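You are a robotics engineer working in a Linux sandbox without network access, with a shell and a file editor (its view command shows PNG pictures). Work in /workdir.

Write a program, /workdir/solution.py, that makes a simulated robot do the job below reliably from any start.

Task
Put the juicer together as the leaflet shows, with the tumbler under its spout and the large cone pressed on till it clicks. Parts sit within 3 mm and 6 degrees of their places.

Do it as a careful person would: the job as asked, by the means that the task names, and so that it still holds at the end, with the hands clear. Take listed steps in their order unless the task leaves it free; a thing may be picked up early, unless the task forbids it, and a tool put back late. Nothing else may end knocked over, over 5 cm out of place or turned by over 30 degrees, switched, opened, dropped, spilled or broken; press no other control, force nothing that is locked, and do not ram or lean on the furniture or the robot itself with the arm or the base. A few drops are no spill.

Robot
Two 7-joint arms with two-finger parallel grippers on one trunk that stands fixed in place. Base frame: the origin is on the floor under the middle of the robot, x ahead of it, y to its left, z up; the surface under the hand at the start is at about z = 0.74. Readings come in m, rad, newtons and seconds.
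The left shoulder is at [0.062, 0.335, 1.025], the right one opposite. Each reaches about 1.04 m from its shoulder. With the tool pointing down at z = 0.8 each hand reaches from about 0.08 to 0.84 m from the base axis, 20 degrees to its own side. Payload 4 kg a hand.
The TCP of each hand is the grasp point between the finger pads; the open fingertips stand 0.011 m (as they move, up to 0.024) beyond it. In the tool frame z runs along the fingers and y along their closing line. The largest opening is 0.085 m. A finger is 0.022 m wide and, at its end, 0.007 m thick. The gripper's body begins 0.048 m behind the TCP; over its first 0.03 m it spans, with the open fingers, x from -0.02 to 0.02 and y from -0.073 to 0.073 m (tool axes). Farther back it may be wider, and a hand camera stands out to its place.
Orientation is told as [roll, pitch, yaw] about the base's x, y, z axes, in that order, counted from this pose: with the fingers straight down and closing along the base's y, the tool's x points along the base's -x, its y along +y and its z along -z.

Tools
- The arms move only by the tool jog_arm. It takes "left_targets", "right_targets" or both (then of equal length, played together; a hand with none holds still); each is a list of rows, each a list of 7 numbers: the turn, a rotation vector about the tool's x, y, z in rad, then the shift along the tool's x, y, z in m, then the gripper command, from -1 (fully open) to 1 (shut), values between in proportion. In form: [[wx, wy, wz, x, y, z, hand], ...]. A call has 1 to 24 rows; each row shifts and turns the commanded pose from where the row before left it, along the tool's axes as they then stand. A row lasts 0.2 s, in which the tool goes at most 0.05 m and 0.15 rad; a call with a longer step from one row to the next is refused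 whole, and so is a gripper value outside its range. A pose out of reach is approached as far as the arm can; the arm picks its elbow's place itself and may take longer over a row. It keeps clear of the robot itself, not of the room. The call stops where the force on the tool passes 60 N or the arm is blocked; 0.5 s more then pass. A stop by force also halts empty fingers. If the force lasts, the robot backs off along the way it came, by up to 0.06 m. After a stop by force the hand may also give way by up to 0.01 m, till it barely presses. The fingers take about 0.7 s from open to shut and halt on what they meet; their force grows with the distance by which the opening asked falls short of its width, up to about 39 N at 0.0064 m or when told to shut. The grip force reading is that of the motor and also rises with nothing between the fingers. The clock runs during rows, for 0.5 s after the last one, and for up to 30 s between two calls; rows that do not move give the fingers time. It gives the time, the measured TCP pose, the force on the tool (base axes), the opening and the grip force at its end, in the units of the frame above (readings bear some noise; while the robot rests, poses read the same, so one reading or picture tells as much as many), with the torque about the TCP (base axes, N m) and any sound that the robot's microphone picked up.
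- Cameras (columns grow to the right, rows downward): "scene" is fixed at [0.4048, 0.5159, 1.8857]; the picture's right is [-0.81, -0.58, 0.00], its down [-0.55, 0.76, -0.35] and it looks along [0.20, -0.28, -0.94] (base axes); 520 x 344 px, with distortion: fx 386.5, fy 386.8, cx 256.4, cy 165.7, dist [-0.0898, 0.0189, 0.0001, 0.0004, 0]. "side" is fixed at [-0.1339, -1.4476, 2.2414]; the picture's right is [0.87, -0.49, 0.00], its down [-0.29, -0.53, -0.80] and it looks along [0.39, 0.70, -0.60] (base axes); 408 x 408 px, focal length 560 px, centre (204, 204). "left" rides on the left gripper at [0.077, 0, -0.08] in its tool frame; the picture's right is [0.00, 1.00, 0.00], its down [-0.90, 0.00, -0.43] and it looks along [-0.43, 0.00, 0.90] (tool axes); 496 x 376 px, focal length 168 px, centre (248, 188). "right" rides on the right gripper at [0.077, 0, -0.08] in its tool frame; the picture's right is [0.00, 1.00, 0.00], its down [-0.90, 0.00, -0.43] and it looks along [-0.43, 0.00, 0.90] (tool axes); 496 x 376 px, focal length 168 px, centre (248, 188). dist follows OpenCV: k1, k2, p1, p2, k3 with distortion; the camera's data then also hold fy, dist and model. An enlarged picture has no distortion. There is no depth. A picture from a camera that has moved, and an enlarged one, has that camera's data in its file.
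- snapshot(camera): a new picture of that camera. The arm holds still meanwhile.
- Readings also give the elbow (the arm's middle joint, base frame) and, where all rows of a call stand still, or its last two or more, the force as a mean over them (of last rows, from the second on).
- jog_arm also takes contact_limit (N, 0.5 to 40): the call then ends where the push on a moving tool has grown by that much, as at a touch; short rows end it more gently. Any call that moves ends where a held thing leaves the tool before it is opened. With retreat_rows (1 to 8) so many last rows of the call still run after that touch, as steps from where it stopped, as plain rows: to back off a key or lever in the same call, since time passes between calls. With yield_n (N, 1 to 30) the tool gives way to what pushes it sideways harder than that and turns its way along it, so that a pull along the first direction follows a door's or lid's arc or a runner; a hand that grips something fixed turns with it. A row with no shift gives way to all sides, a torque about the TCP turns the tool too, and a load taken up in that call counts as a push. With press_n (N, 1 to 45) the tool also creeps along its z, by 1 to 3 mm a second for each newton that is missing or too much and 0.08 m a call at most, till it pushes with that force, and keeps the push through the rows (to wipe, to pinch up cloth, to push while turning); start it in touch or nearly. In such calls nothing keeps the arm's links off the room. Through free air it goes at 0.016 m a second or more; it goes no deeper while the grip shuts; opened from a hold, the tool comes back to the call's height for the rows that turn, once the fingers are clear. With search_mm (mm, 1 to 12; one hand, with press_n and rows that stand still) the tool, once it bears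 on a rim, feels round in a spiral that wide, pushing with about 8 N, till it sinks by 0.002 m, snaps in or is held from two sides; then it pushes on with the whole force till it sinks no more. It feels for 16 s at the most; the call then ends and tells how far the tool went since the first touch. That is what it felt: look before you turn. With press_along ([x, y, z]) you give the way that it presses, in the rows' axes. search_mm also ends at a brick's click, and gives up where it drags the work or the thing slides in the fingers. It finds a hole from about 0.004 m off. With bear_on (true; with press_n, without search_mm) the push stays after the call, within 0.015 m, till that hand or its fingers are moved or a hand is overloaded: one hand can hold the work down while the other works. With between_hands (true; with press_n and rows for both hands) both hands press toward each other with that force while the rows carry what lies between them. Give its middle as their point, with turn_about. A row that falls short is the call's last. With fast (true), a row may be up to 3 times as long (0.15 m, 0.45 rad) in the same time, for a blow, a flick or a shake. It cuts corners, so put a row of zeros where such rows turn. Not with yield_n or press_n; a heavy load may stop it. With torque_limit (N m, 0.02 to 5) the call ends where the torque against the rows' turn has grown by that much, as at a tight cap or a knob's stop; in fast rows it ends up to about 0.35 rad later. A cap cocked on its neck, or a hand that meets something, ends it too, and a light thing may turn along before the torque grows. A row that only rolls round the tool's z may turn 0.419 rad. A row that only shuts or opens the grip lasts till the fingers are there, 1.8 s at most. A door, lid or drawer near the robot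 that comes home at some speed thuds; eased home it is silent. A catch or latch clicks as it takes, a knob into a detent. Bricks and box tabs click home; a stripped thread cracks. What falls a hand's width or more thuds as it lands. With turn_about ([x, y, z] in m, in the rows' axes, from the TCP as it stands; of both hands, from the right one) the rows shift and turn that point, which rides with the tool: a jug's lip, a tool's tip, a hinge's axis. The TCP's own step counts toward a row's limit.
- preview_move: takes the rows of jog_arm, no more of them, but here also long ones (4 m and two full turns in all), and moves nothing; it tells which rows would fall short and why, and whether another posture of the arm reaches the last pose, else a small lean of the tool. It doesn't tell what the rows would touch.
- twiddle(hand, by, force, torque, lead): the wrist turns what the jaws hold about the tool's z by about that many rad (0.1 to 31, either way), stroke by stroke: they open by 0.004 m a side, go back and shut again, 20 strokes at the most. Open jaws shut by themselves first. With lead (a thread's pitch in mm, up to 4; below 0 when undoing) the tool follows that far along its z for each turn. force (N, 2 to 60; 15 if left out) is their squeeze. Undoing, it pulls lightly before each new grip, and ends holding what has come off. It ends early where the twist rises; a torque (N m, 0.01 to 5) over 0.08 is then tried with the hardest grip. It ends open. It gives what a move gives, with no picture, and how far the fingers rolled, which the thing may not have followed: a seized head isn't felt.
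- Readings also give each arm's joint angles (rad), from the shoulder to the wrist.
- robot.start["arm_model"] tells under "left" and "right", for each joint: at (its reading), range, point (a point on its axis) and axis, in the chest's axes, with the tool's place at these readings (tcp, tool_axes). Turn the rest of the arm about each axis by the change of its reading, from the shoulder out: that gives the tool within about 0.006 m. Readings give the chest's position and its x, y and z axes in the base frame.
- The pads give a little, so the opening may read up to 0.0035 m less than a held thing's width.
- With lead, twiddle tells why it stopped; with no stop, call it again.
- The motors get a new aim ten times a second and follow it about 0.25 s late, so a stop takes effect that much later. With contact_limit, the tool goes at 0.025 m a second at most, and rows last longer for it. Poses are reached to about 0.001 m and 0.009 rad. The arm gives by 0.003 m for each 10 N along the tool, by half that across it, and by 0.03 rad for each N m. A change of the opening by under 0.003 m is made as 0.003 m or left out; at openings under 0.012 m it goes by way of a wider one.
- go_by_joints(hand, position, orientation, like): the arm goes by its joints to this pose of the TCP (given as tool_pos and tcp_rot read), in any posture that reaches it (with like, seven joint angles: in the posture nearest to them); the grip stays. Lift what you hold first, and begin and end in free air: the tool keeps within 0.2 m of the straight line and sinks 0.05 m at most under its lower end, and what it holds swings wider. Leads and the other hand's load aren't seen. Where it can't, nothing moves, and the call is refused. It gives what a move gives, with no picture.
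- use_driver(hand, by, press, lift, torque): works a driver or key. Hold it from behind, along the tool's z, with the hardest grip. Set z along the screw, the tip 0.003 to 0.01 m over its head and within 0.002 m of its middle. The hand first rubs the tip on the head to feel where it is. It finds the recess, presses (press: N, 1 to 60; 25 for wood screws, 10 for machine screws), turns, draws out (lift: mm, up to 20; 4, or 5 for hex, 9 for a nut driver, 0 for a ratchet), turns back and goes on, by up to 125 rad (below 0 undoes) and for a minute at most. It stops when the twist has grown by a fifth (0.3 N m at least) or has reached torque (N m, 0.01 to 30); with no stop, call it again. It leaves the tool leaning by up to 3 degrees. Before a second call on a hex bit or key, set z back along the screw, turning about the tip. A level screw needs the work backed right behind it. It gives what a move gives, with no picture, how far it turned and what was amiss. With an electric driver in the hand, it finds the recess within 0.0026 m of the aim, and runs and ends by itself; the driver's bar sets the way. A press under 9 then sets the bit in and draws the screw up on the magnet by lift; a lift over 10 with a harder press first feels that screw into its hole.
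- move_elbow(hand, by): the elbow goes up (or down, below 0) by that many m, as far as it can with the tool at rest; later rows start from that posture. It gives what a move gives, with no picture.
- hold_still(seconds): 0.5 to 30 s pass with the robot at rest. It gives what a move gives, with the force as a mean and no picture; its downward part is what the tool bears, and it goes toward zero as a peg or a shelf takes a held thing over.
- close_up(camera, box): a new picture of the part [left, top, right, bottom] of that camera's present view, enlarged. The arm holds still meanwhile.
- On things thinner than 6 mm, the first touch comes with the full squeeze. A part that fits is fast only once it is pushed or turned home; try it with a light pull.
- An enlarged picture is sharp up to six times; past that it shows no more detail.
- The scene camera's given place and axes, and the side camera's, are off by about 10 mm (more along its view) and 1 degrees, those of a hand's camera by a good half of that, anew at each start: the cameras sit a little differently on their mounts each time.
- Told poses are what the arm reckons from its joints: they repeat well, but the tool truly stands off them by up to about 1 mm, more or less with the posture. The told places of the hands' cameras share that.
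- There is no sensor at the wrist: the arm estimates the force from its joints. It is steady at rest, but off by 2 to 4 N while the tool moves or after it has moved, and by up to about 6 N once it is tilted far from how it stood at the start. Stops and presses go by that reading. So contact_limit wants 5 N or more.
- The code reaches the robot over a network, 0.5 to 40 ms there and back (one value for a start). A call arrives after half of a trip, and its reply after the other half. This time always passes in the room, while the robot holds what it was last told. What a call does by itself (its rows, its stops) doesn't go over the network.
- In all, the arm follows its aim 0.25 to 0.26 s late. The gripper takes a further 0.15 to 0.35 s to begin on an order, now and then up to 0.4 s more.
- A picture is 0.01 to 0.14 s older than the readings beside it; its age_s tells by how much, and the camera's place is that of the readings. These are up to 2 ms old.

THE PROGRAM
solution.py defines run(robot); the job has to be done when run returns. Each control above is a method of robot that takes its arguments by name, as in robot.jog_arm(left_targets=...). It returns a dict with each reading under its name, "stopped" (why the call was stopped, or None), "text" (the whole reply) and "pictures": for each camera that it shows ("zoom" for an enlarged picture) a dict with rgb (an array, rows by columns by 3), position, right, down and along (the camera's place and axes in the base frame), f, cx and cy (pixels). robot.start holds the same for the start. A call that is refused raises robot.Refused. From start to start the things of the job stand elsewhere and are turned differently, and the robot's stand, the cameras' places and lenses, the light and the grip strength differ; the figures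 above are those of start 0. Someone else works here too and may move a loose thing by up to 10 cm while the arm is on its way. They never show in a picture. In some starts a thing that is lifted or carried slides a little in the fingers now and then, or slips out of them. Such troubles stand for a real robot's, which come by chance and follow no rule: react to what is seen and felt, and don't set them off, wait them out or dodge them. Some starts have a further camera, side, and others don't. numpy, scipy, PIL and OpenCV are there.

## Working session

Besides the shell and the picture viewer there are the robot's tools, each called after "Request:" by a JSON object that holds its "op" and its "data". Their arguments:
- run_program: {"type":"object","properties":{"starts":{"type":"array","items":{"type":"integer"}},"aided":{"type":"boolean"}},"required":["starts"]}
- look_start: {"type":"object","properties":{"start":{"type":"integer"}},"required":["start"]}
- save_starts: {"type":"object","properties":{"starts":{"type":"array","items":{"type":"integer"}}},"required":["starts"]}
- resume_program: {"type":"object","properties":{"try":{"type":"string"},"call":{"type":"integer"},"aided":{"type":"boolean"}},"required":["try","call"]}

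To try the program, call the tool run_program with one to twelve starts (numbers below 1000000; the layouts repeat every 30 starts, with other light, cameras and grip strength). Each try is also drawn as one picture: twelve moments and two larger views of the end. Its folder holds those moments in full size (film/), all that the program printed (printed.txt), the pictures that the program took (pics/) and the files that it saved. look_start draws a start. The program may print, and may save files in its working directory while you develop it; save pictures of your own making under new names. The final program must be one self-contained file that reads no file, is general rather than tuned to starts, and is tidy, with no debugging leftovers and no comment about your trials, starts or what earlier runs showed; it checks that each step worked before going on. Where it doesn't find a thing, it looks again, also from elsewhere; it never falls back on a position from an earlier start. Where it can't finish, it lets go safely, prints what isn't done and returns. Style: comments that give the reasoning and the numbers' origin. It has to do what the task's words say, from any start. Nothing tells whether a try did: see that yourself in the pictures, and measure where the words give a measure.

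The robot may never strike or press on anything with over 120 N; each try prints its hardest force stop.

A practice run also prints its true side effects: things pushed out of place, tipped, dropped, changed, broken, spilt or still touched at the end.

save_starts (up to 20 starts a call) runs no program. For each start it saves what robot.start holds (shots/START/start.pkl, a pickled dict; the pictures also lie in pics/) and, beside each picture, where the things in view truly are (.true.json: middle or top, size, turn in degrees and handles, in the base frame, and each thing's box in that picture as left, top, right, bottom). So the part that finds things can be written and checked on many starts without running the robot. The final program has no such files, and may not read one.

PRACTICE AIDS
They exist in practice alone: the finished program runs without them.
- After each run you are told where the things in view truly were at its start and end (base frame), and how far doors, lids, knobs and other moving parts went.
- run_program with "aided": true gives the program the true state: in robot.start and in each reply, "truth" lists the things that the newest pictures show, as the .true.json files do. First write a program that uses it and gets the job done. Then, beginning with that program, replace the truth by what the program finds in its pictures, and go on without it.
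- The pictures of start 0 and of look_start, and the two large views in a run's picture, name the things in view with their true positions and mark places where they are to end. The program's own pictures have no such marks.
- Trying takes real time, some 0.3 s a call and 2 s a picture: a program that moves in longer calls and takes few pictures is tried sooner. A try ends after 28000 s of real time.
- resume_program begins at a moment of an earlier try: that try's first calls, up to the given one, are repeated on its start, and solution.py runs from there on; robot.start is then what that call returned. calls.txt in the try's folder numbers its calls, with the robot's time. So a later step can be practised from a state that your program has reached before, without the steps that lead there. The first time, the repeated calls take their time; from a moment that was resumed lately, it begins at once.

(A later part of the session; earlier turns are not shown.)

```bash
cd /workdir && cat src/s2_shapes.py src/s2_view.py
```

```text
# ---------------------------------------------------------------- what the parts look like

MARK = 2


class Shape:
    """A profile turned about the z axis, with upright walls and flat marks. All are given in mm.

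    The profile runs from the bottom's middle round the outside to the top's middle. Each of its points is
    (radius, height, crease); a crease shows as an edge from anywhere, other edges only in outline.
    A wall is a line of (x, y, bottom, top) with its material to the left.
    """

    def __init__(self, profile=(), walls=(), marks=(), sides=48, turn=0.0):
        profile = np.reshape(profile, (-1, 3)).astype(float)
        self.profile = profile[:, :2] / 1000
        edges = []      # (from, to, normals of the two faces that meet there, crease)
        corners = [apply(spin(turn), ring(r / np.cos(np.pi / sides), z, sides)) for r, z, _ in profile]
        normals = [apply(spin(turn + np.pi / sides), ring(dz, -dr, sides)) / np.hypot(dr, dz)
                   for dr, dz, _ in np.diff(profile, axis=0)]
        for i, normal in enumerate(normals):
            edges += [(corners[i][k - 1], corners[i][k], normals[i - 1][k - 1], normal[k - 1], profile[i, 2])
                      for k in range(sides if i else 0)]
            edges += [(corners[i][k], corners[i + 1][k], normal[k - 1], normal[k], sides < 8 and abs(normal[k, 2]) < 0.9)
                      for k in range(sides)]
        for ends in (np.array(pair, float) for line in walls for pair in zip(line, line[1:])):
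            along = ends[1, :3] - ends[0, :3]
            outward = np.cross(along, UP) / np.linalg.norm(along)
            edges += [(*ends[:, :3], -UP, outward, 0), (*ends[:, [0, 1, 3]], UP, outward, 0)]
        edges += [(*np.array(pair, float), UP, UP, MARK) for line in marks for pair in zip(line, line[1:])]
        spacing, samples = profile[:, 0].max(initial=12) / 15, []
        for a, b, *faces in edges:
            count = int(np.linalg.norm(b - a) / spacing) + 1
            samples += [((a + (b - a) * (i + 0.5) / count) / 1000, (b - a) / count / 1000, *faces) for i in range(count)]
        self.points, self.steps, self.left, self.right, self.kind = map(np.array, zip(*samples))

    def edges(self, eye, marks):
        """Points that show as edges from the eye, the step to the next one, and points just off the surface."""
        line = eye - self.points
        left, right = (self.left * line).sum(1) > 0, (self.right * line).sum(1) > 0
        shown = (left != right) | (left & (self.kind == 1)) | ((self.kind == MARK) & marks)
        return self.points[shown], self.steps[shown], self.points[shown] + 0.0004 * (self.left + self.right)[shown]

    def lowest(self, pose):
        """Height of the shape's lowest point in that pose."""
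        return pose[2, 3] + (self.profile @ [-np.sin(tilt_of(pose)), pose[2, 2]]).min(initial=0)

    def hides(self, points, eye):
        """Whether the line from each point to the eye meets one of the profile's cones."""
        (r, z), (dr, dz) = self.profile[:-1].T, np.diff(self.profile, axis=0).T
        start, line = points[:, None], (eye - points)[:, None]
        u, v = r * dz + dr * (start[..., 2] - z), dr * line[..., 2]
        a = dz ** 2 * (line[..., :2] ** 2).sum(-1) - v ** 2 + 1e-30
        b = dz ** 2 * (start[..., :2] * line[..., :2]).sum(-1) - u * v
        c = dz ** 2 * (start[..., :2] ** 2).sum(-1) - u ** 2
        t = (np.array([-1, 1])[:, None, None] * np.sqrt(np.maximum(b * b - a * c, 0)) - b) / a
        hit = start + np.clip(t, 0, 1)[..., None] * line
        out, up = np.hypot(hit[..., 0], hit[..., 1]) - r, hit[..., 2] - z
        share = np.clip((out * dr + up * dz) / (dr ** 2 + dz ** 2), 0, 1)
        return ((np.hypot(out - share * dr, up - share * dz) < 1e-5) & (t > 0)).any(axis=(0, 2))


def mirrored(*lines):
    return [[(x, side * y, *z) for x, y, *z in line[::side]] for line in lines for side in (1, -1)]


def ribbed(ridge, count):
    """A reamer on a plain skirt, from the line of (radius, height) that each of its ridges follows."""
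    profile = [(0, 0), (ridge[0][0], 0), *ridge, (0, ridge[-1][1])]
    return Shape([(r, z, 0) for r, z in profile], marks=np.stack([ring(r, z, count) for r, z in ridge], 1))


SPOUT = dict(walls=mirrored([(100, 0, 0, 3), (100, 9, 0, 3)], [(97, 10, 0, 13), (61, 10, 0, 13)]),
             marks=mirrored([(61, 7, 13), (96, 7, 13)]))

# The numbers were fitted to calibrated hand-camera pictures of each part from many sides.
SHAPES = {
    "base": Shape([(0, 14.5, 0), (72.1, 14.5, 1), (70.2, 60, 0), (66.8, 105.1, 1), (66.7, 116.9, 0), (61.9, 116.9, 0),
                   (60.5, 114, 0), (60.5, 105.1, 1), (11.7, 105.1, 1), (11.7, 120, 0), (0, 120, 0)],
                  mirrored([(149.8, 0, 4.5, 12.7), (149.8, 41, 4.5, 12.7)],
                           [(145, 46.2, 4.5, 12.7), (30, 77.5, 4.5, 12.7), (-30, 77.5, 4.5, 12.7)]),
                  mirrored([(61, 11.3, 105.1), (65, 11.3, 105.1)],
                           [(7.2, 0, 120), (3.6, 6.2, 120), (-3.6, 6.2, 120), (-7.2, 0, 120)])),
    "stand": Shape([(0, 0, 0), (25.9, 0, 0), (25.9, 18, 1), (7.7, 18, 1), (7.7, 4, 0), (0, 4, 0)]),
    "block": Shape([(0, 0, 0), (25.6, 0, 0), (26.9, 1.5, 0), (26.9, 14.5, 0), (25.6, 16, 0), (0, 16, 0)],
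                   sides=4, turn=np.pi / 4, marks=[[(x - 1.2, -22, 16), (x + 1.2, -22, 16), (x + 1.2, 22, 16), (x - 1.2, 22, 16), (x - 1.2, -22, 16)]
                          for x in np.linspace(-20, 20, 7)]),
    "tumbler": Shape([(0, 0, 0), (23, 0, 0), (27, 67.5, 0), (25.3, 69, 1), (23.8, 67.9, 1), (19.8, 4, 1), (0, 4, 0)]),
    "shaft": Shape([(0, 0, 0), (4.7, 0, 1), (6, 1.3, 1), (6, 64.7, 1), (4.7, 66, 1), (0, 66, 0)], sides=6),
    "bowl": Shape([(13, 0, 0), (59, 0, 0), (60.3, 14, 0), (68, 48, 1), (64.7, 48, 1), (56.7, 4.4, 1), (16.6, 4, 0), (16.5, 22, 1),
                   (13, 22, 1), (13, 0, 0)], **SPOUT),
    "strainer": Shape([(8.8, 0, 0), (56, 0, 0), (61, 22, 0), (68.5, 22, 0), (69, 26, 1), (64, 26, 0), (63.9, 40, 1),
                       (60.7, 40, 1), (53.4, 4, 1), (8.8, 4, 1), (8.8, 0, 0)]),
    "small cone": ribbed([(21, 12), (17.9, 26.4), (10.7, 40.8), (3.6, 48)], 10),
    "large cone": ribbed([(29, 12), (25.7, 28.5), (16.9, 45.3), (3.4, 62)], 12),
    "cover": Shape([(0, 0, 0), (67.5, 0, 0), (68, 39.4, 0), (62, 54.1, 0), (10.6, 58.2, 1), (11.3, 73.4, 0), (11.9, 79, 0),
                    (10.5, 80, 0), (0, 80, 0)]),
}

# A ring (radius, height) on each part, and its colour there against the grey table: the logarithms of
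# brightness, red over green and green over blue, each as (middle, spread) over many lights and cameras.
COLOURS = {
    "base": (0.063, 0.116, [(-0.8, 0.5), (0.05, 0.2), (0.0, 0.2)]),
    "stand": (0.018, 0.018, [(0.3, 0.3), (0.08, 0.15), (0.25, 0.13)]),
    "block": (0.012, 0.012, [(-0.5, 0.4), (0.0, 0.12), (-0.04, 0.12)]),
    "tumbler": (0.014, 0.040, [(-0.6, 1.2), (0.5, 0.32), (1.5, 0.95)]),
    "shaft": (0.002, 0.033, [(0.0, 2.0), (0.0, 0.4), (0.0, 0.4)]),
    "bowl": (0.040, 0.010, [(0.2, 0.3), (0.0, 0.15), (0.05, 0.15)]),
    "strainer": (0.022, 0.003, [(0.0, 0.6), (0.07, 0.2), (0.05, 0.2)]),
    "small cone": (0.007, 0.020, [(-0.25, 0.7), (0.12, 0.18), (1.4, 0.55)]),
    "large cone": (0.010, 0.025, [(-0.5, 0.6), (0.68, 0.25), (1.15, 0.55)]),
    "cover": (0.005, 0.072, [(-1.05, 0.5), (0.05, 0.2), (0.0, 0.2)]),
}

# The open fingers' pads, the ribs on their sides and the front of the palm, in the tool frame.
FINGERS = Shape(marks=mirrored(
    [(-10.92, 42.62, -24.28), (-11.11, 42.62, 5.12)], [(-6.13, 42.62, 11.15), (5.67, 42.62, 11.23)],
    [(10.92, 44.21, -24.14), (10.72, 44.21, 6.26)], [(10.92, 49.3, -24.14), (10.77, 49.3, -0.74)],
    [(9.34, 43.6, 9.89), (9.34, 48.5, 9.89)], [(10.93, 45, -26.18), (10.93, 48.5, -26.18)],
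    [(9.67, 9, -48), (9.67, 14.5, -48)], [(9.68, 1.5, -49.74), (9.67, 7, -48.26)],
    [(9.68, 15.53, -48.75), (9.69, 15.53, -50.95)]))


# ---------------------------------------------------------------- fitting shapes to pictures

class View:
    """A hand-camera picture, the place it was taken from, and how much of it the hand leaves free."""

    def __init__(self, picture, tool, mount, gap=None, grey=0.0):
        self.camera, self.grey = tool @ mount, grey
        self.focal, self.centre = picture["f"], np.array([picture["cx"], picture["cy"]]) - 0.5
        # The square root evens out the grain between dark and bright areas.
        self.image = cv2.GaussianBlur(16 * np.sqrt(picture["rgb"].astype(np.float32) + 4), (0, 0), 0.8)
        self.free = np.zeros(self.image.shape[:2], np.float32)
        self.free[2:-2, 2:-2] = 1
        for corners in hand_blocks(gap) if gap is not None else ():
            cv2.fillConvexPoly(self.free, cv2.convexHull(self.project(apply(tool, corners)).round().astype(np.int32)), 0)
        # Edge directions as doubled angles, so that dark-on-light and light-on-dark count alike.
        dx, dy = cv2.Sobel(self.image, cv2.CV_32F, 1, 0) / 8, cv2.Sobel(self.image, cv2.CV_32F, 0, 1) / 8
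        power = (dx * dx + dy * dy).mean(2)
        self.grain = 0.7 + 2 * np.sqrt(np.median(power))
        scale = self.free / (power + self.grain ** 2)
        self.field = np.dstack([(dx * dx - dy * dy).mean(2) * scale, (2 * dx * dy).mean(2) * scale, self.free])
        self.blurred = {0: self.field}

    @cached_property
    def colours(self):
        """Brightness and tints against the table's grey, as in COLOURS, with the free share as a fourth channel."""
        logs = 2 * np.log(self.image) @ np.array([[1 / 3, 1, 0], [1 / 3, -1, 1], [1 / 3, 0, -1]], np.float32)
        return np.dstack([logs - self.grey, self.free])

    def table_colour(self):
        table = sample(self.colours, self.project(WORKTOP + grid([0.2, 0.4, 0], 0.01))[None])[0]
        return np.median(table[table[:, 3] > 0.99, :3], axis=0)

    def project(self, points):
        local = (points - self.camera[:3, 3]) @ self.camera[:3, :3]
        return self.centre + self.focal * local[..., :2] / np.maximum(local[..., 2:], 0.002)

    def pixel(self, point):
        """Size of a pixel at the point, in m."""
        return max((point - self.camera[:3, 3]) @ self.camera[:3, 2], 0.02) / self.focal

    def edges(self, body, pose, others=(), most=300):
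        """Evenly spread points on the edges of the body that show here, and their normals in the picture.

        A body is a list of (shape, its pose in the body's frame); `others` are (shape, pose) that may hide it.
        """
        placed = [(shape, pose @ offset) for shape, offset in body]
        found = []
        for shape, where in placed:
            # Marks are too fine to show from afar, and on a fallen part their turn is not known.
            marks = self.pixel(where[:3, 3]) < 0.0012 and tilt_of(where) < TOPPLED
            points, steps, lifted = shape.edges(apply(inv(where), self.camera[:3, 3]), marks)
            found.append([apply(where, points), apply(where, points + steps), apply(where, lifted)])
        points, ends, lifted = np.concatenate(found, axis=1)
        along = self.project(ends) - self.project(points)
        length = np.minimum(np.linalg.norm(along, axis=1), 30)
        chosen = np.flatnonzero(np.diff(np.cumsum(length) // max(2.5, length.sum() / most), prepend=0))
        for shape, where in placed + list(others):
            if len(shape.profile):
                chosen = chosen[~shape.hides(apply(inv(where), lifted[chosen]), apply(inv(where), self.camera[:3, 3]))]
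        return points[chosen], along[chosen, ::-1] * [1, -1] / np.linalg.norm(along[chosen], axis=1, keepdims=True)

    def agreement(self, points, normals, shifts, blur=0):
        """For each shift of the edges: their summed agreement with the picture's, and how many are in sight."""
        if blur not in self.blurred:
            self.blurred[blur] = cv2.GaussianBlur(self.field, (0, 0), blur)
        cosine, sine, free = sample(self.blurred[blur], self.project(points + shifts[:, None])).transpose(2, 0, 1)
        # Edges in a rare direction count more; else any straight line would pass for the shaft, ends or no ends.
        weights = (normals @ np.linalg.inv(normals.T @ normals + (0.1 * len(normals) + 1) * np.eye(2)) * normals).sum(1)
        weights *= len(normals) / max(weights.sum(), 1e-9)
        x, y = normals.T
        return np.array([cosine * (x * x - y * y) + sine * (2 * x * y), free]) @ weights

    def match(self, points, normals, reach):
        """The picture's edge within `reach` pixels across each point, and how far to trust it."""
        pixels, steps = self.project(points), np.arange(-reach - 1, reach + 1.1, 0.5)
        across = pixels[:, None] + steps[:, None] * normals[:, None]
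        along = normals[:, None, ::-1] * [1, -1]
        profile = sum(sample(self.image, across + k * along, cv2.INTER_CUBIC) for k in (-1.5, 0, 1.5)) / 3
        slope = np.sqrt(((profile[:, 2:] - profile[:, :-2]) ** 2).mean(2))
        before, middle, after = slope[:, :-2], slope[:, 1:-1], slope[:, 2:]
        trust = ((middle >= before) & (middle > after)) * middle ** 2 / (middle ** 2 + self.grain ** 2)
        trust *= sample(self.free, across[:, 2:-2]) > 0.99
        offset = steps[2:-2] + 0.25 * (before - after) / np.minimum(before - 2 * middle + after, -1e-6)
        best = np.arange(len(points)), (trust * middle ** 0.3 * np.exp(-(steps[2:-2] / reach) ** 2)).argmax(1)
        return pixels + np.clip(offset[best], -reach, reach)[:, None] * normals, trust[best]


def sample(image, pixels, method=cv2.INTER_LINEAR):
    if not pixels.size:
        return np.zeros(pixels.shape[:-1] + image.shape[2:])
    return cv2.remap(image, np.clip(pixels, -9, 9999).astype(np.float32), None, method)


def hand_blocks(gap):
    """Corners of convex blocks that cover the fingers, links and palm, in the tool frame."""
    half, tip = gap / 2, fingertip(gap)
    sections = [(tip + 0.0005, 0.012, half - 0.0005, half + 0.008), (tip - 0.025, 0.012, half - 0.0005, half + 0.0095),
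                (tip - 0.027, 0.015, half - 0.0005, half + 0.016), (tip - 0.038, 0.020, half - 0.002, half + 0.020),
                (tip - 0.052, 0.020, 0.7 * half - 0.004, half + 0.033), (-0.075, 0.021, 0.0, max(half + 0.03, 0.06))]
    blocks = [[(i * x, side * y, z) for z, x, *ys in pair for y in ys for i in (-1, 1)]
              for pair in zip(sections, sections[1:]) for side in (-1, 1)]
    return np.array(blocks + [[(i * x, j * y, z) for z, x, y in ((-0.047, 0.012, 0.018), (-0.075, 0.04, 0.04))
                               for i in (-1, 1) for j in (-1, 1)]])


def grid(spans, steps):
    """All combinations of even steps from -span to span, as rows."""
    counts = np.round(np.divide(spans, steps)).astype(int)
    axes = [np.arange(-count, count + 1) * span / max(count, 1) for span, count in zip(spans, counts)]
    return np.stack(np.meshgrid(*axes), -1).reshape(-1, len(spans))


def agreement(views, body, pose, others, shifts=np.zeros((1, 3)), step=0.0):
    """As View.agreement, over several views, with the pictures blurred to suit the step between the shifts."""
    return sum(view.agreement(*view.edges(body, pose, others, 150 if step else 300), shifts,
                              round(0.5 * step / view.pixel(pose[:3, 3]))) for view in views)


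def support(*arguments):
    """Share of the body's edges that the pictures bear out. A body out of sight has none."""
    agreed, in_sight = agreement(*arguments)
    return agreed / (in_sight + 8)


def displaced(pose, pivot, change):
    return pivot @ frame(change[:3], rot(change[3:])) @ inv(pivot) @ pose


def refine(views, body, pose, pivot, spans, change, others, reach):
    """Least squares on the edges' distances, with the spans as a soft limit on the change."""
    free = np.flatnonzero(spans)
    change = np.array(change, float)
    for share in (1, 0.6, 0.3, 0, 0):
        current, sights = displaced(pose, pivot, change), []
        for view in views:
            points, normals = view.edges(body, current, others)
            pixels = max(2, round(share * reach / view.pixel(current[:3, 3])))
            sights.append((view, apply(inv(current), points), normals, pixels, *view.match(points, normals, pixels)))

        def misses(trial):
            where = displaced(pose, pivot, trial)
            return np.concatenate([((view.project(apply(where, points)) - found) * normals).sum(1)
                                   for view, points, normals, _, found, _ in sights])

        trust = np.concatenate([sight[5] for sight in sights])
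        scale = np.concatenate([np.full(len(sight[5]), 0.4 * sight[3]) for sight in sights])
        for _ in range(3):
            miss = misses(change)
            slopes = np.column_stack([(misses(change + 1e-5 * np.eye(6)[i]) - miss) / 1e-5 * spans[i] for i in free])
            # Neighbouring points err alike, so each counts as little.
            weighted = slopes.T * (0.3 * trust / (1 + (miss / scale) ** 2))
            change[free] -= spans[free] * np.linalg.solve(weighted @ slopes + np.eye(len(free)),
                                                          weighted @ miss + change[free] / spans[free])
    return displaced(pose, pivot, change)


def locate(views, body, pose, spans, others=(), pivot=None, size=0.05):
    """The body's best pose near the given one, and its support.

    `spans` says how far to look: three shifts and three turns, in the axes of `pivot` (the pose itself if None).
    A coarse sweep comes first; `size` is the lever at which a turn counts as a shift.
    """
    pivot, spans = pose if pivot is None else pivot, np.array(spans, float)
    step = 1.5 * min(view.pixel(pose[:3, 3]) for view in views)
    while True:
        shifts, turns = grid(spans[:3], step), grid(spans[3:], step / size)
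        if len(turns) <= 130 and len(shifts) <= 8000 and len(shifts) * len(turns) <= 30000:
            break
        step *= 1.2
    scores = np.array([agreement(views, body, displaced(pose, pivot, [0, 0, 0, *turn]), others,
                                 shifts @ pivot[:3, :3].T, step)[0] for turn in turns])
    results = []
    for _ in range(6):
        i, j = np.unravel_index(scores.argmax(), scores.shape)
        results.append(refine(views, body, pose, pivot, spans, [*shifts[j], *turns[i]], others, 1.5 * step))
        near = np.linalg.norm(turns - turns[i], axis=1)[:, None] * size + np.linalg.norm(shifts - shifts[j], axis=1)
        scores[near < 2.5 * step] = 0
        if scores.max() <= 0:
            break
    # The views disagree among themselves by a millimetre or so, so each is judged where it fits best.
    slack = grid([0.001 * (len(views) > 1)] * 3, 0.0005)
    agreed, in_sight = np.transpose([sum(max(agreement([view], body, fitted, others, slack).T, key=lambda sums: sums[0])
                                         for view in views) for fitted in results])
    best = (agreed - 0.25 * in_sight).argmax()
    return results[best], agreed[best] / (in_sight[best] + 8)


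def likeness(views, name, pose, shifts=np.zeros((1, 3))):
    """From 0 to 1: how well the colours suit the part, for each shift of the pose."""
    radius, height, colour = COLOURS[name]
    middle, spread = np.transpose(colour)
    spread *= 1 + 0.3 * (tilt_of(pose) > TOPPLED)       # a fallen part catches the light in other ways
    points = apply(pose, ring(radius, height, 6)) + shifts[:, None]
    seen = np.concatenate([sample(view.colours, view.project(points)) for view in views], axis=1)
    fit = np.exp(-(((seen[..., :3] - middle) / spread) ** 4).sum(-1))
    return (fit * seen[..., 3]).sum(1) / (seen[..., 3].sum(1) + 0.5)


def rests(part, tilts, count=24):
    """Poses of the part on a floor at the origin, tilted by each of the angles (degrees) to every side."""
    poses = []
    for tilt in tilts:
        pose = frame(axes=rot([np.radians(tilt), 0, 0])) @ frame(-UP * part.height / 2)
        poses += [spin(2 * np.pi * k / count) @ raised(pose, -SHAPES[part.name].lowest(pose)) for k in range(count)]
    return poses


def scan(views, part, poses, centre, spans, others, allowed, step):
    """The part's likeliest allowed poses within `spans` of the centre, as (score from 0 to 1, pose), the best first.

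    `poses` are those it may have at the origin. The area is swept in tiles, within which the part's outline
    hardly changes. Colour rules out most places before the edges are compared.
    """
    body, found = [(SHAPES[part.name], np.eye(4))], []
    counts = np.maximum(1, np.ceil(np.divide(spans, 0.041))).astype(int)
    shifts = grid(spans / counts, [step, step, 2 * step])
    for tile in np.ndindex(*counts) if views else ():
        middle = centre + (2 * np.array(tile) + 1 - counts) * spans / counts
        near = sorted(views, key=lambda view: np.linalg.norm(view.camera[:3, 3] - middle))[:4]
        for pose in (shifted(pose, middle) for pose in poses):
            scores = likeness(near, part.name, pose, shifts)
            likely = shifts[scores > 0.25]
            if len(likely):
                scores = np.sqrt(scores[scores > 0.25]) * support(near, body, pose, others, likely, step)
                found.append((scores.max(), shifted(pose, likely[scores.argmax()]), near))
    results = []
    for _, pose, near in leaders([item for item in found if allowed(item[1])], part, 4)[:10]:
        freedom = [0.006, 0.006, 0.006, 0.15, 0.15, 0.15] if spans[2] else [0.006, 0.006, 0, 0, 0, 0.3 * (len(poses) > 1)]
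        pose, share = locate(near, body, pose, freedom, others, frame(apply(pose, UP * part.height / 2)), part.extent)
        if part.length > part.radius:       # a nose or a spout may point any way
            pose, share = locate(near, body, pose, [0.006, 0.006, 0, 0, 0, np.pi], others, size=0.08)
        results.append((share * np.sqrt(likeness(near, part.name, pose)[0]), pose))
    return leaders(results, part, 1)


def leaders(items, part, count):
    """Items (score, pose, ...) by falling score, with no more than `count` of them at one place."""
    items = sorted(items, key=lambda item: -item[0])[:200]
    places = np.array([apply(item[1], UP * part.height / 2) for item in items])
    return [item for i, item in enumerate(items) if (np.linalg.norm(places[:i] - places[i], axis=1) < 0.02).sum() < count]
```

```bash
cd /workdir && cat src/s3_arm.py src/s4_plan.py
```

```text
# ---------------------------------------------------------------- the arms

MAX_OPENING = 0.085
UPPER_ARM, FOREARM, HAND = 0.4208, 0.3144, 0.3095   # from robot.start["arm_model"], to the TCP
REACH = 0.705               # shoulder to wrist, with the elbow still bent by a third of a radian each side
SIDE = {"left": 1, "right": -1}
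CAMERA = frame((0.077, 0, -0.08), rot([0, -0.4444, 0]) @ rot(UP * np.pi / 2))   # on either hand, by the data sheet
FOCAL, MIDDLE = 168.5, np.array([248, 188])


def fingertip(opening):
    """How far the tips stand beyond the TCP. The fingers swing on links 0.0572 m long."""
    return 0.011 + np.sqrt(0.0572 ** 2 - (opening / 2 - 0.0052) ** 2) - 0.0433


def hand_outline(opening):
    """Points on the fingers, body, camera and wrist in the tool frame, from the data sheet and pictures."""
    half, tip = opening / 2, fingertip(opening)
    sections = [(tip, 0.011, half + 0.007), (tip - 0.036, 0.011, half + 0.015), (tip - 0.046, 0.016, half + 0.030),
                (-0.048, 0.020, half + 0.031), (-0.074, 0.020, max(half + 0.031, 0.06)),
                (-0.080, 0.038, 0.060), (-0.150, 0.047, 0.047), (-0.360, 0.050, 0.050)]
    points = []
    for a, b in zip(sections, sections[1:]):
        for z, x, y in np.linspace(a, b, int((a[0] - b[0]) / (0.007 if a[0] > -0.07 else 0.025)) + 1, endpoint=False):
            points += [(i * x, j * y, z) for i in (-1, 0, 1) for j in (-1, 1)]
            points += [(i * x, j * (half if z > -0.048 else y / 3), z) for i in (-1, 1) for j in (-1, 1)]
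    points += [(x, y, z) for x in (0.06, 0.095) for y in (-0.03, 0, 0.03) for z in (-0.068, -0.11)]
    points += [(0.085, y, z) for y in (-0.05, 0, 0.05) for z in (-0.15, -0.2)]
    return np.array(points)


def shoulder(side):
    return np.array([0.06, 0.335 * SIDE[side], 1.025])


Posture = namedtuple("Posture", "span wrist_x twist bend roll")


def posture(side, poses):
    """For tool poses, with the elbow up: the wrist's distance from the shoulder and its x; its twist, bend and roll."""
    wrist = poses[..., :3, 3] - HAND * poses[..., :3, 2]
    line = wrist - shoulder(side)
    span = np.linalg.norm(line, axis=-1, keepdims=True)
    along = line / span
    over = UP - along * along[..., 2:]
    over /= np.linalg.norm(over, axis=-1, keepdims=True)
    length = np.clip(span, 0.2, 0.72)
    cosine = (UPPER_ARM ** 2 + length ** 2 - FOREARM ** 2) / (2 * UPPER_ARM * length)
    forearm = (along * length - UPPER_ARM * (cosine * along + np.sqrt(1 - cosine ** 2) * over)) / FOREARM
    across = np.cross(over, along)
    twist = np.arctan2(*((poses[..., :3, 2] * axis).sum(-1) for axis in (across, np.cross(across, forearm))))
    x, y, z = np.moveaxis(np.einsum("...i,...ij->...j", forearm, poses[..., :3, :3]), -1, 0)
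    return Posture(span[..., 0], wrist[..., 0], twist, np.arccos(np.clip(z, -1, 1)), np.arctan2(y, x))


def excesses(side, poses):
    """For each limit of the arm, its reach first: zero where it is at ease, one at the limit.

    The wrist bends by 2.04 rad and rolls by 3.05 rad at most; the arm places its elbow itself, hence the margins.
    With the wrist nearly straight or twisted to the side, the arm is apt to swing its elbow down to the table.
    """
    span, wrist_x, twist, bend, roll = posture(side, poses)
    return np.maximum(0, [(span - 0.65) / (REACH - 0.65), (0.38 - span) / 0.08, (0.3 - wrist_x) / 0.1,
                          (np.abs(twist) - 0.6) / 0.6, (bend - 1.7) / 0.25, (0.6 - bend) / 0.3, (np.abs(roll) - 2.2) / 0.5])


def strain(side, poses):
    excess = excesses(side, poses)
    return np.where(excess.max(0) > 1, np.inf, (excess ** 2).sum(0))


def within_reach(side, pose):
    """The pose, drawn level toward the shoulder as far as its height demands."""
    line = pose[:3, 3] - HAND * pose[:3, 2] - shoulder(side)
    level = np.hypot(*line[:2])
    excess = level - np.sqrt(max(REACH ** 2 - line[2] ** 2, 0.04))
    return pose if excess <= 0 else shifted(pose, [*(-excess * line[:2] / level), 0])


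class Arm:
    def __init__(self, robot, side):
        self.robot, self.side = robot, side
        self.opening = MAX_OPENING      # as ordered
        self.load = None                # the part in the fingers
        self.hold = None                # its pose in the tool frame
        self.mount = CAMERA             # the camera's pose in the tool frame
        self.grey = 0.0                 # the table's colour as this camera sees it
        self.heard_snap = False
        # At home the hand is turned so that its last joint is mid-range.
        self.home = frame((0.48, 0.5 * SIDE[side], 1.08), tool_axes(np.pi + 0.37 * SIDE[side], 0))
        self.read(robot.start)
        self.aim = self.pose            # rows count from the commanded pose

    def read(self, reply):
        roll, pitch, yaw = reply[self.side + "_tcp_rot"]
        self.pose = frame(reply[self.side + "_tool_pos"], rot(UP * yaw) @ rot([0, pitch, 0]) @ rot([roll, 0, 0]) @ DOWNWARD)
        self.gap = reply[self.side + "_finger_gap"]
        self.force = np.array(reply[self.side + "_wrist_force"])
        self.joints = reply[self.side + "_joint angles"]
        self.heard_snap |= "snap" in str(reply.get("heard"))
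        self.reply = reply

    def picture(self, box):
        return self.robot.close_up(camera=self.side, box=[int(edge) for edge in box])["pictures"]["zoom"]

    def look(self, point=None, radius=None):
        """A view of the ball round the point, or of all that the camera sees."""
        centre = half = MIDDLE
        if point is not None:
            local = apply(inv(self.pose @ self.mount), point)
            half = MIDDLE * np.clip(FOCAL * radius / local[2] / MIDDLE[1], 1 / 6, 1)
            centre = np.clip(MIDDLE + FOCAL * local[:2] / local[2], half, 2 * MIDDLE - half)
        return View(self.picture([*(centre - half), *(centre + half)]), self.pose, self.mount, self.gap, self.grey)

    def follow(self, poses, pressing=False, **options):
        """One row to each pose. Returns why the motion was stopped, or None. Unless `pressing`, a lag counts as a stop."""
        for first in range(0, len(poses), 24):
            rows, before = [], self.pose
            for pose in poses[first:first + 24]:
                step = inv(self.aim) @ pose
                rows.append([*rotvec(step[:3, :3]).tolist(), *step[:3, 3].tolist(), float(1 - 2 * self.opening / MAX_OPENING)])
                self.aim = pose
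            self.read(self.robot.jog_arm(**{self.side + "_targets": rows}, **options))
            just_now = "left the tool" in str(self.reply["stopped"])
            if self.load and (just_now or self.gap < 0.5 * self.load.width):
                self.load.pose, self.load.lost = (self.pose if just_now else before) @ self.hold, True
                self.aim, self.load = self.pose, None
                raise Trouble("it slipped out of the fingers")
            short = not pressing and (apart(self.aim, self.pose) > 0.012 or angle_between(self.aim, self.pose) > 0.08)
            if short and not (options or self.reply["stopped"]) and np.linalg.norm(self.force) > 12:
                self.line(self.pose)        # the commanded pose lies beyond an obstacle, and the arm would keep pressing
                return "it met something"
            if self.reply["stopped"] or short or "press_n" in options:
                self.aim = self.pose
                return self.reply["stopped"] or ("it fell short" if short else None)
        return None

    def line(self, goal, step=0.02, **options):
        count = int(max(apart(self.aim, goal) / step, angle_between(self.aim, goal) / 0.1)) + 1
        down = frame(axes=DOWNWARD)
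        return self.follow([pose @ down for pose in blend(self.aim @ down, goal @ down, count)], **options)

    def settle(self, goal, tolerance=0.0005):
        """Take out the millimetre or so by which the tool stays off its commanded pose."""
        for _ in range(3):
            if apart(self.pose, goal) < tolerance and angle_between(self.pose, goal) < 10 * tolerance:
                break
            self.aim = self.pose
            self.line(goal)
        self.aim = goal

    def unwind(self):
        """Up, and home by the joints, into a posture with the elbow up and every joint mid-range."""
        rise = self.home[2, 3] - self.pose[2, 3]
        if rise > 0.07 and self.line(within_reach(self.side, raised(self.pose, rise))):
            raise Trouble(f"the {self.side} arm does not come up")
        with suppress(self.robot.Refused):
            self.read(self.robot.go_by_joints(hand=self.side, position=self.home[:3, 3].tolist(),
                                              orientation=[0, 0, float(yaw_of(self.home[:3, :3] @ DOWNWARD))],
                                              like=[-0.37, 0.4, 0, 1.3, 0, 1.45, 0]))
            self.aim = self.pose

    def grip(self, opening):
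        self.opening = opening
        self.follow([self.aim])

    def outline(self):
        points = hand_outline(max(self.opening, self.gap))
        return points if self.load is None else np.concatenate([points, apply(self.hold, self.load.hull())])

    def sweep(self, goal):
        """Poses on the straight way to the goal, turning the way round that the last joint allows."""
        pivot = frame(axes=DOWNWARD)
        if self.load and tilt_of(self.aim @ self.hold) < TOPPLED:
            pivot = self.hold       # so that an upright load stays upright
        a, b = self.aim @ pivot, goal @ pivot
        short = wrap(yaw_of(b) - yaw_of(a))
        best = None
        for turn in (short, short - np.copysign(2 * np.pi, short)):
            count = int(max(apart(a, b) / 0.015, abs(turn) / 0.07, (tilt_of(a) + tilt_of(b)) / 0.07)) + 1
            poses = [self.aim] + [pose @ inv(pivot) for pose in blend(a, b, count, turn)]
            roll = np.unwrap(posture(self.side, np.array(poses)).roll)
            actual = -SIDE[self.side] * self.joints[6]
            end = abs(roll[-1] - roll[0] + actual + wrap(roll[0] - actual))
            if best is None or end < best[0]:
                best = end, poses
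        return best[1]

    def over(self, poses, solids, margin):
        """The poses at heights that clear the solids. A load stays as low as it can, to have little to fall if it slips."""
        outline, places = self.outline(), np.array([pose[:3, 3] for pose in poses])
        distance = np.linalg.norm(places[:, None, :2] - places[None, :, :2], axis=2)
        heights = places[:, 2] if self.load is None else np.full(len(poses), min(places[[0, -1], 2]))
        path = poses
        for _ in range(3):
            needed = np.array([pose[2, 3] + rise_to_clear(apply(pose, outline), solids, margin) for pose in path])
            needed[[0, -1]] = np.maximum(needed[[0, -1]], places[[0, -1], 2])
            heights = np.maximum(heights, (needed[None, :] - 2 * distance).max(1))     # climb two in one at most
            path = [within_reach(self.side, raised(pose, z - pose[2, 3])) for pose, z in zip(poses, heights)]

    def route(self, goal, solids, margin):
        """The way to the goal. It bows out over the worktop where that eases the wrist or keeps a load lower."""
        straight = self.sweep(goal)
        shares, least, best = np.sin(np.linspace(0, np.pi, len(straight))), np.inf, None
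        for bow in (np.zeros(3), *ring(0.05, 0, 8), *ring(0.11, 0, 8), *ring(0.18, 0, 12)):
            astray = bow.any() and (np.abs(straight[len(straight) // 2][:2, 3] + bow[:2] - WORKTOP[:2]) > INNER).any()
            if np.linalg.norm(bow) < least and not astray:
                path = self.over([shifted(pose, share * bow) for pose, share in zip(straight, shares)], solids, margin)
                climb = path[:, 2, 3].mean() - path[:, 2, 3].min() if self.load else 0.0
                cost = np.linalg.norm(bow) + 8 * climb + excesses(self.side, path)[1:].max() ** 4
                if cost < least:
                    least, best = cost, list(path)
        return best

    def travel(self, goal, solids, margin=0.02):
        path = self.route(goal, solids, margin)
        stopped = self.follow(spaced([self.aim] + path + [goal], 0.04 if self.load is None else 0.02))
        if not stopped:
            self.settle(goal, 0.003)
        if stopped or apart(self.pose, goal) > 0.006:
            raise Trouble(f"the {self.side} arm did not arrive: {stopped or 'out of reach'}")


def spaced(poses, step):
    """The path resampled into rows of at most `step` m and 0.12 rad, starting and ending gently."""
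    moves = [inv(a) @ b for a, b in zip(poses, poses[1:])]
    turns = [rotvec(move[:3, :3]) for move in moves]
    marks = np.cumsum([0] + [max(np.linalg.norm(move[:3, 3]) / step, np.linalg.norm(turn) / 0.12, 1e-6)
                             for move, turn in zip(moves, turns)])
    pace = np.ones(int(marks[-1]) + 2)
    pace[[0, -1]] = 0.5
    rows = []
    for mark in np.cumsum(pace) / pace.sum() * marks[-1]:
        i = min(np.searchsorted(marks, mark), len(moves)) - 1
        share = (mark - marks[i]) / (marks[i + 1] - marks[i])
        rows.append(poses[i] @ frame(moves[i][:3, 3] * share, rot(turns[i] * share)))
    return rows



# ---------------------------------------------------------------- choosing hand, grip and lean

SLACK = 0.007       # by which the fingers open to let go
HOVER = 0.015       # of a part over what it goes on to, before it is lowered
MAX_LEAN = 1.15     # any flatter, and the wrist would be on the table
PAD = 0.009         # from the fingertip back to the point of the pad that bears on a part


def grasp_frame(part, yaw, lean, side):
    """The tool in the part's frame."""
    axes = tool_axes(yaw, lean)
    height = part.tips + 0.011 * abs(np.sin(lean)) + PAD * np.cos(lean)
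    return frame(UP * max(height, part.tips + PAD) - axes @ [0, side * part.offset, fingertip(part.width) - PAD], axes)


def grasps_for(part, pose):
    """All grips on the part as it lies. The hand may lean against its axis by as much more as it is tilted."""
    tilt, count = tilt_of(pose), part.faces or 24
    yaws = np.arange(count) * 2 * np.pi / count
    if TOPPLED < tilt < np.pi - TOPPLED:    # its x axis is level then, and the fingers have to close nearly along it
        yaws = np.radians([side + turn for side in (-90, 90) for turn in ((0,) if part.faces else range(-40, 41, 10))])
    leans = [lean for lean in np.radians(np.arange(-180, 181, 5)) if abs(lean) < MAX_LEAN + tilt]
    tools = pose @ np.array([grasp_frame(part, yaw, lean, side) for yaw in yaws for lean in leans
                             for side in ((-1, 1) if part.offset else (0,))])
    # The fingertips, whose corners are bevelled by 5 mm, must stay above what the part rests on, and still cover it.
    corners = [(i * (0.006 + bevel), j * (part.opening / 2 + 0.007), fingertip(part.width) - bevel, 1)
               for bevel in (0, 0.005) for i in (-1, 1) for j in (-1, 1)]
    rises = np.maximum(0, SHAPES[part.name].lowest(pose) - (tools[:, 2] @ np.transpose(corners)).min(1))
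    return np.array([inv(pose) @ raised(tool, rise) for tool, rise in zip(tools, rises) if rise < PAD + 0.002])


def backed(pose, distance):
    return pose @ frame((0, 0, -distance))


def standoff(part):
    """How far the hand stands back from its grip to be clear of the part."""
    return part.height - part.tips + 0.035


@dataclass
class Plan:
    cost: float
    side: str
    part: Part
    grasp: np.ndarray       # the tool in the part's frame
    goal: np.ndarray        # the part where it is set down
    seat: np.ndarray = None     # the same in the base's frame, if it is on the juicer
    shove: bool = False         # the shut fingers push it there


def room(part, grasp, pose, solids, opening):
    """Least clearance of the hand, at its grip on the part and on its way there along the fingers."""
    own = solids_of([Part("", part.solids[1:], pose=np.eye(4))])
    outline = hand_outline(opening)
    points = np.concatenate([apply(backed(grasp, back), outline) for back in np.linspace(0, standoff(part), 5)])
    body = apply(pose @ grasp, outline[outline[:, 2] < -0.04])
    return min(clearance(apply(pose, points), solids), clearance(points, own) + 0.008, body[:, 2].min() - TABLE - 0.01)


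def tightness(space):
    """Price of a clearance. Two millimetres are needed for the errors of sight and reach."""
    return 2 * max(0, 1 - space / 0.014) ** 2 if space > 0.002 else np.inf


def awkwardness(side, poses):
    """Strain of the arm, plus a price for leaning, which is higher with the camera underneath."""
    lean = np.arccos(np.clip(-poses[..., 2, 2], -1, 1))
    return strain(side, poses) + np.where(lean < MAX_LEAN, 2 * lean ** 2, np.inf) + 0.15 * np.maximum(0, -poses[..., 2, 0])


def plan_move(part, start, goals, solids, entry=0.0, loose_turn=0.0, failed=()):
    """The easiest way to take the part from `start` to one of the `goals` in one grip, or None.

    With the fingers upright the arms reach neither the top of the juicer nor the far parts, so the hand may
    lean. `loose_turn` keeps room for a turn at the goal that is only known once the part is in the hand.
    Grips close to the tool poses in `failed` cost extra.
    """
    grasps, goals, sides = grasps_for(part, start), np.array(goals), list(SIDE)
    taken, set_down = start @ grasps, goals[:, None] @ grasps
    costs = []
    for side in sides:
        cost = awkwardness(side, taken) + strain(side, raised(taken, 0.03)) + awkwardness(side, set_down)
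        for turn in {-loose_turn, loose_turn}:
            cost += strain(side, raised((goals @ spin(turn))[:, None] @ grasps, entry + HOVER)) / (1 + (turn != 0))
        for tool in failed:
            cost += 0.5 * (np.linalg.norm(taken - tool, axis=(1, 2)) < 0.7)
        costs.append(cost + 0.1 * np.abs(posture(side, taken).roll - posture(side, set_down).roll))
    costs = np.array(costs)
    least, best, at_start = np.inf, None, {}
    for index in np.argsort(costs, axis=None):
        i, j, k = np.unravel_index(index, costs.shape)
        if costs[i, j, k] >= least:
            break
        if k not in at_start:
            at_start[k] = tightness(room(part, grasps[k], start, solids, part.opening))
        if np.isfinite(at_start[k]):
            cost = costs[i, j, k] + at_start[k] + tightness(room(part, grasps[k], goals[j], solids, part.width + SLACK))
            if cost < least:
                least, best = cost, Plan(cost, sides[i], part, grasps[k], goals[j])
    return best


def overshot(shift):
    """A hand that pushes or drags has to go a centimetre farther than the part."""
    return shift * (1 + 0.01 / np.linalg.norm(shift))


def plan_shove(part, shift, solids, failed):
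    """The easiest way to push the part by that shift, or None. Shut fingers need little room and may lean any way."""
    way, heading = shift / np.linalg.norm(shift), np.arctan2(shift[1], shift[0])
    centre, outline, own = apply(part.pose, UP * part.height / 2), hand_outline(0), solids_of([part])
    behind = centre + (((apply(part.pose, part.hull()) - centre) @ way).min() - 0.02) * way
    plans = []
    for lean, quarter in product((np.zeros(3), *ring(0.3, 0, 8), *ring(0.6, 0, 12)), range(4)):
        tool = backed(frame(behind, rot(lean) @ tool_axes(heading + quarter * np.pi / 2, 0)), fingertip(0))
        swept = np.concatenate([apply(tool, outline) + share * overshot(shift) for share in np.linspace(0, 1, 5)])
        rise = rise_to_clear(swept, solids[solids[:, 4] < TABLE + 0.015], 0.003)      # over the table or the base's foot
        if rise > 0.005:
            continue
        tool = raised(tool, rise)
        path = np.array([raised(tool, 0.04), tool, shifted(tool, overshot(shift))])
        space = min(clearance(swept + UP * rise, solids), clearance(apply(tool, outline[outline[:, 2] < -0.02]) + 0.01 * way, own))
        cost = lean @ lean + tightness(space) + 0.5 * sum(np.linalg.norm(tool - other) < 0.7 for other in failed)
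        plans += [Plan(cost + strain(side, path).max(), side, part, inv(part.pose) @ tool,
                       shifted(part.pose, overshot(shift)), shove=True) for side in SIDE]
    return min((plan for plan in plans if np.isfinite(plan.cost)), key=lambda plan: plan.cost, default=None)


def seats(part, base):
    """All poses in which the part sits on the juicer."""
    count = part.fits or 24
    return [base.pose @ upright(part.seat[0], 0, part.seat[1], 2 * np.pi * i / count) for i in range(count)]


def easiest(arm, poses, solids, margin=0.015):
    """Of the given tool poses, the clear one that strains the arm least; None if there is none."""
    poses, outline = np.array(poses), arm.outline()
    costs = strain(arm.side, poses) + 0.05 * np.abs(posture(arm.side, poses).roll) + 0.002 * np.arange(len(poses))
    for i in np.argsort(costs):
        if np.isfinite(costs[i]) and rise_to_clear(apply(poses[i], outline), solids, margin) <= 0:
            return poses[i]
    return None


def viewpoints(target, direction, distance):
    """Tool poses whose camera looks at the target along the direction, rolled every way about it."""
    direction = np.asarray(direction, float) / np.linalg.norm(direction)
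    axes = rot(np.cross(-UP, direction) / max(np.hypot(*direction[:2]), 1e-9) * np.arccos(-direction[2])) @ DOWNWARD
    return [frame(target - distance * direction, axes) @ spin(roll) @ inv(CAMERA) for roll in np.arange(24) * np.pi / 12]
```

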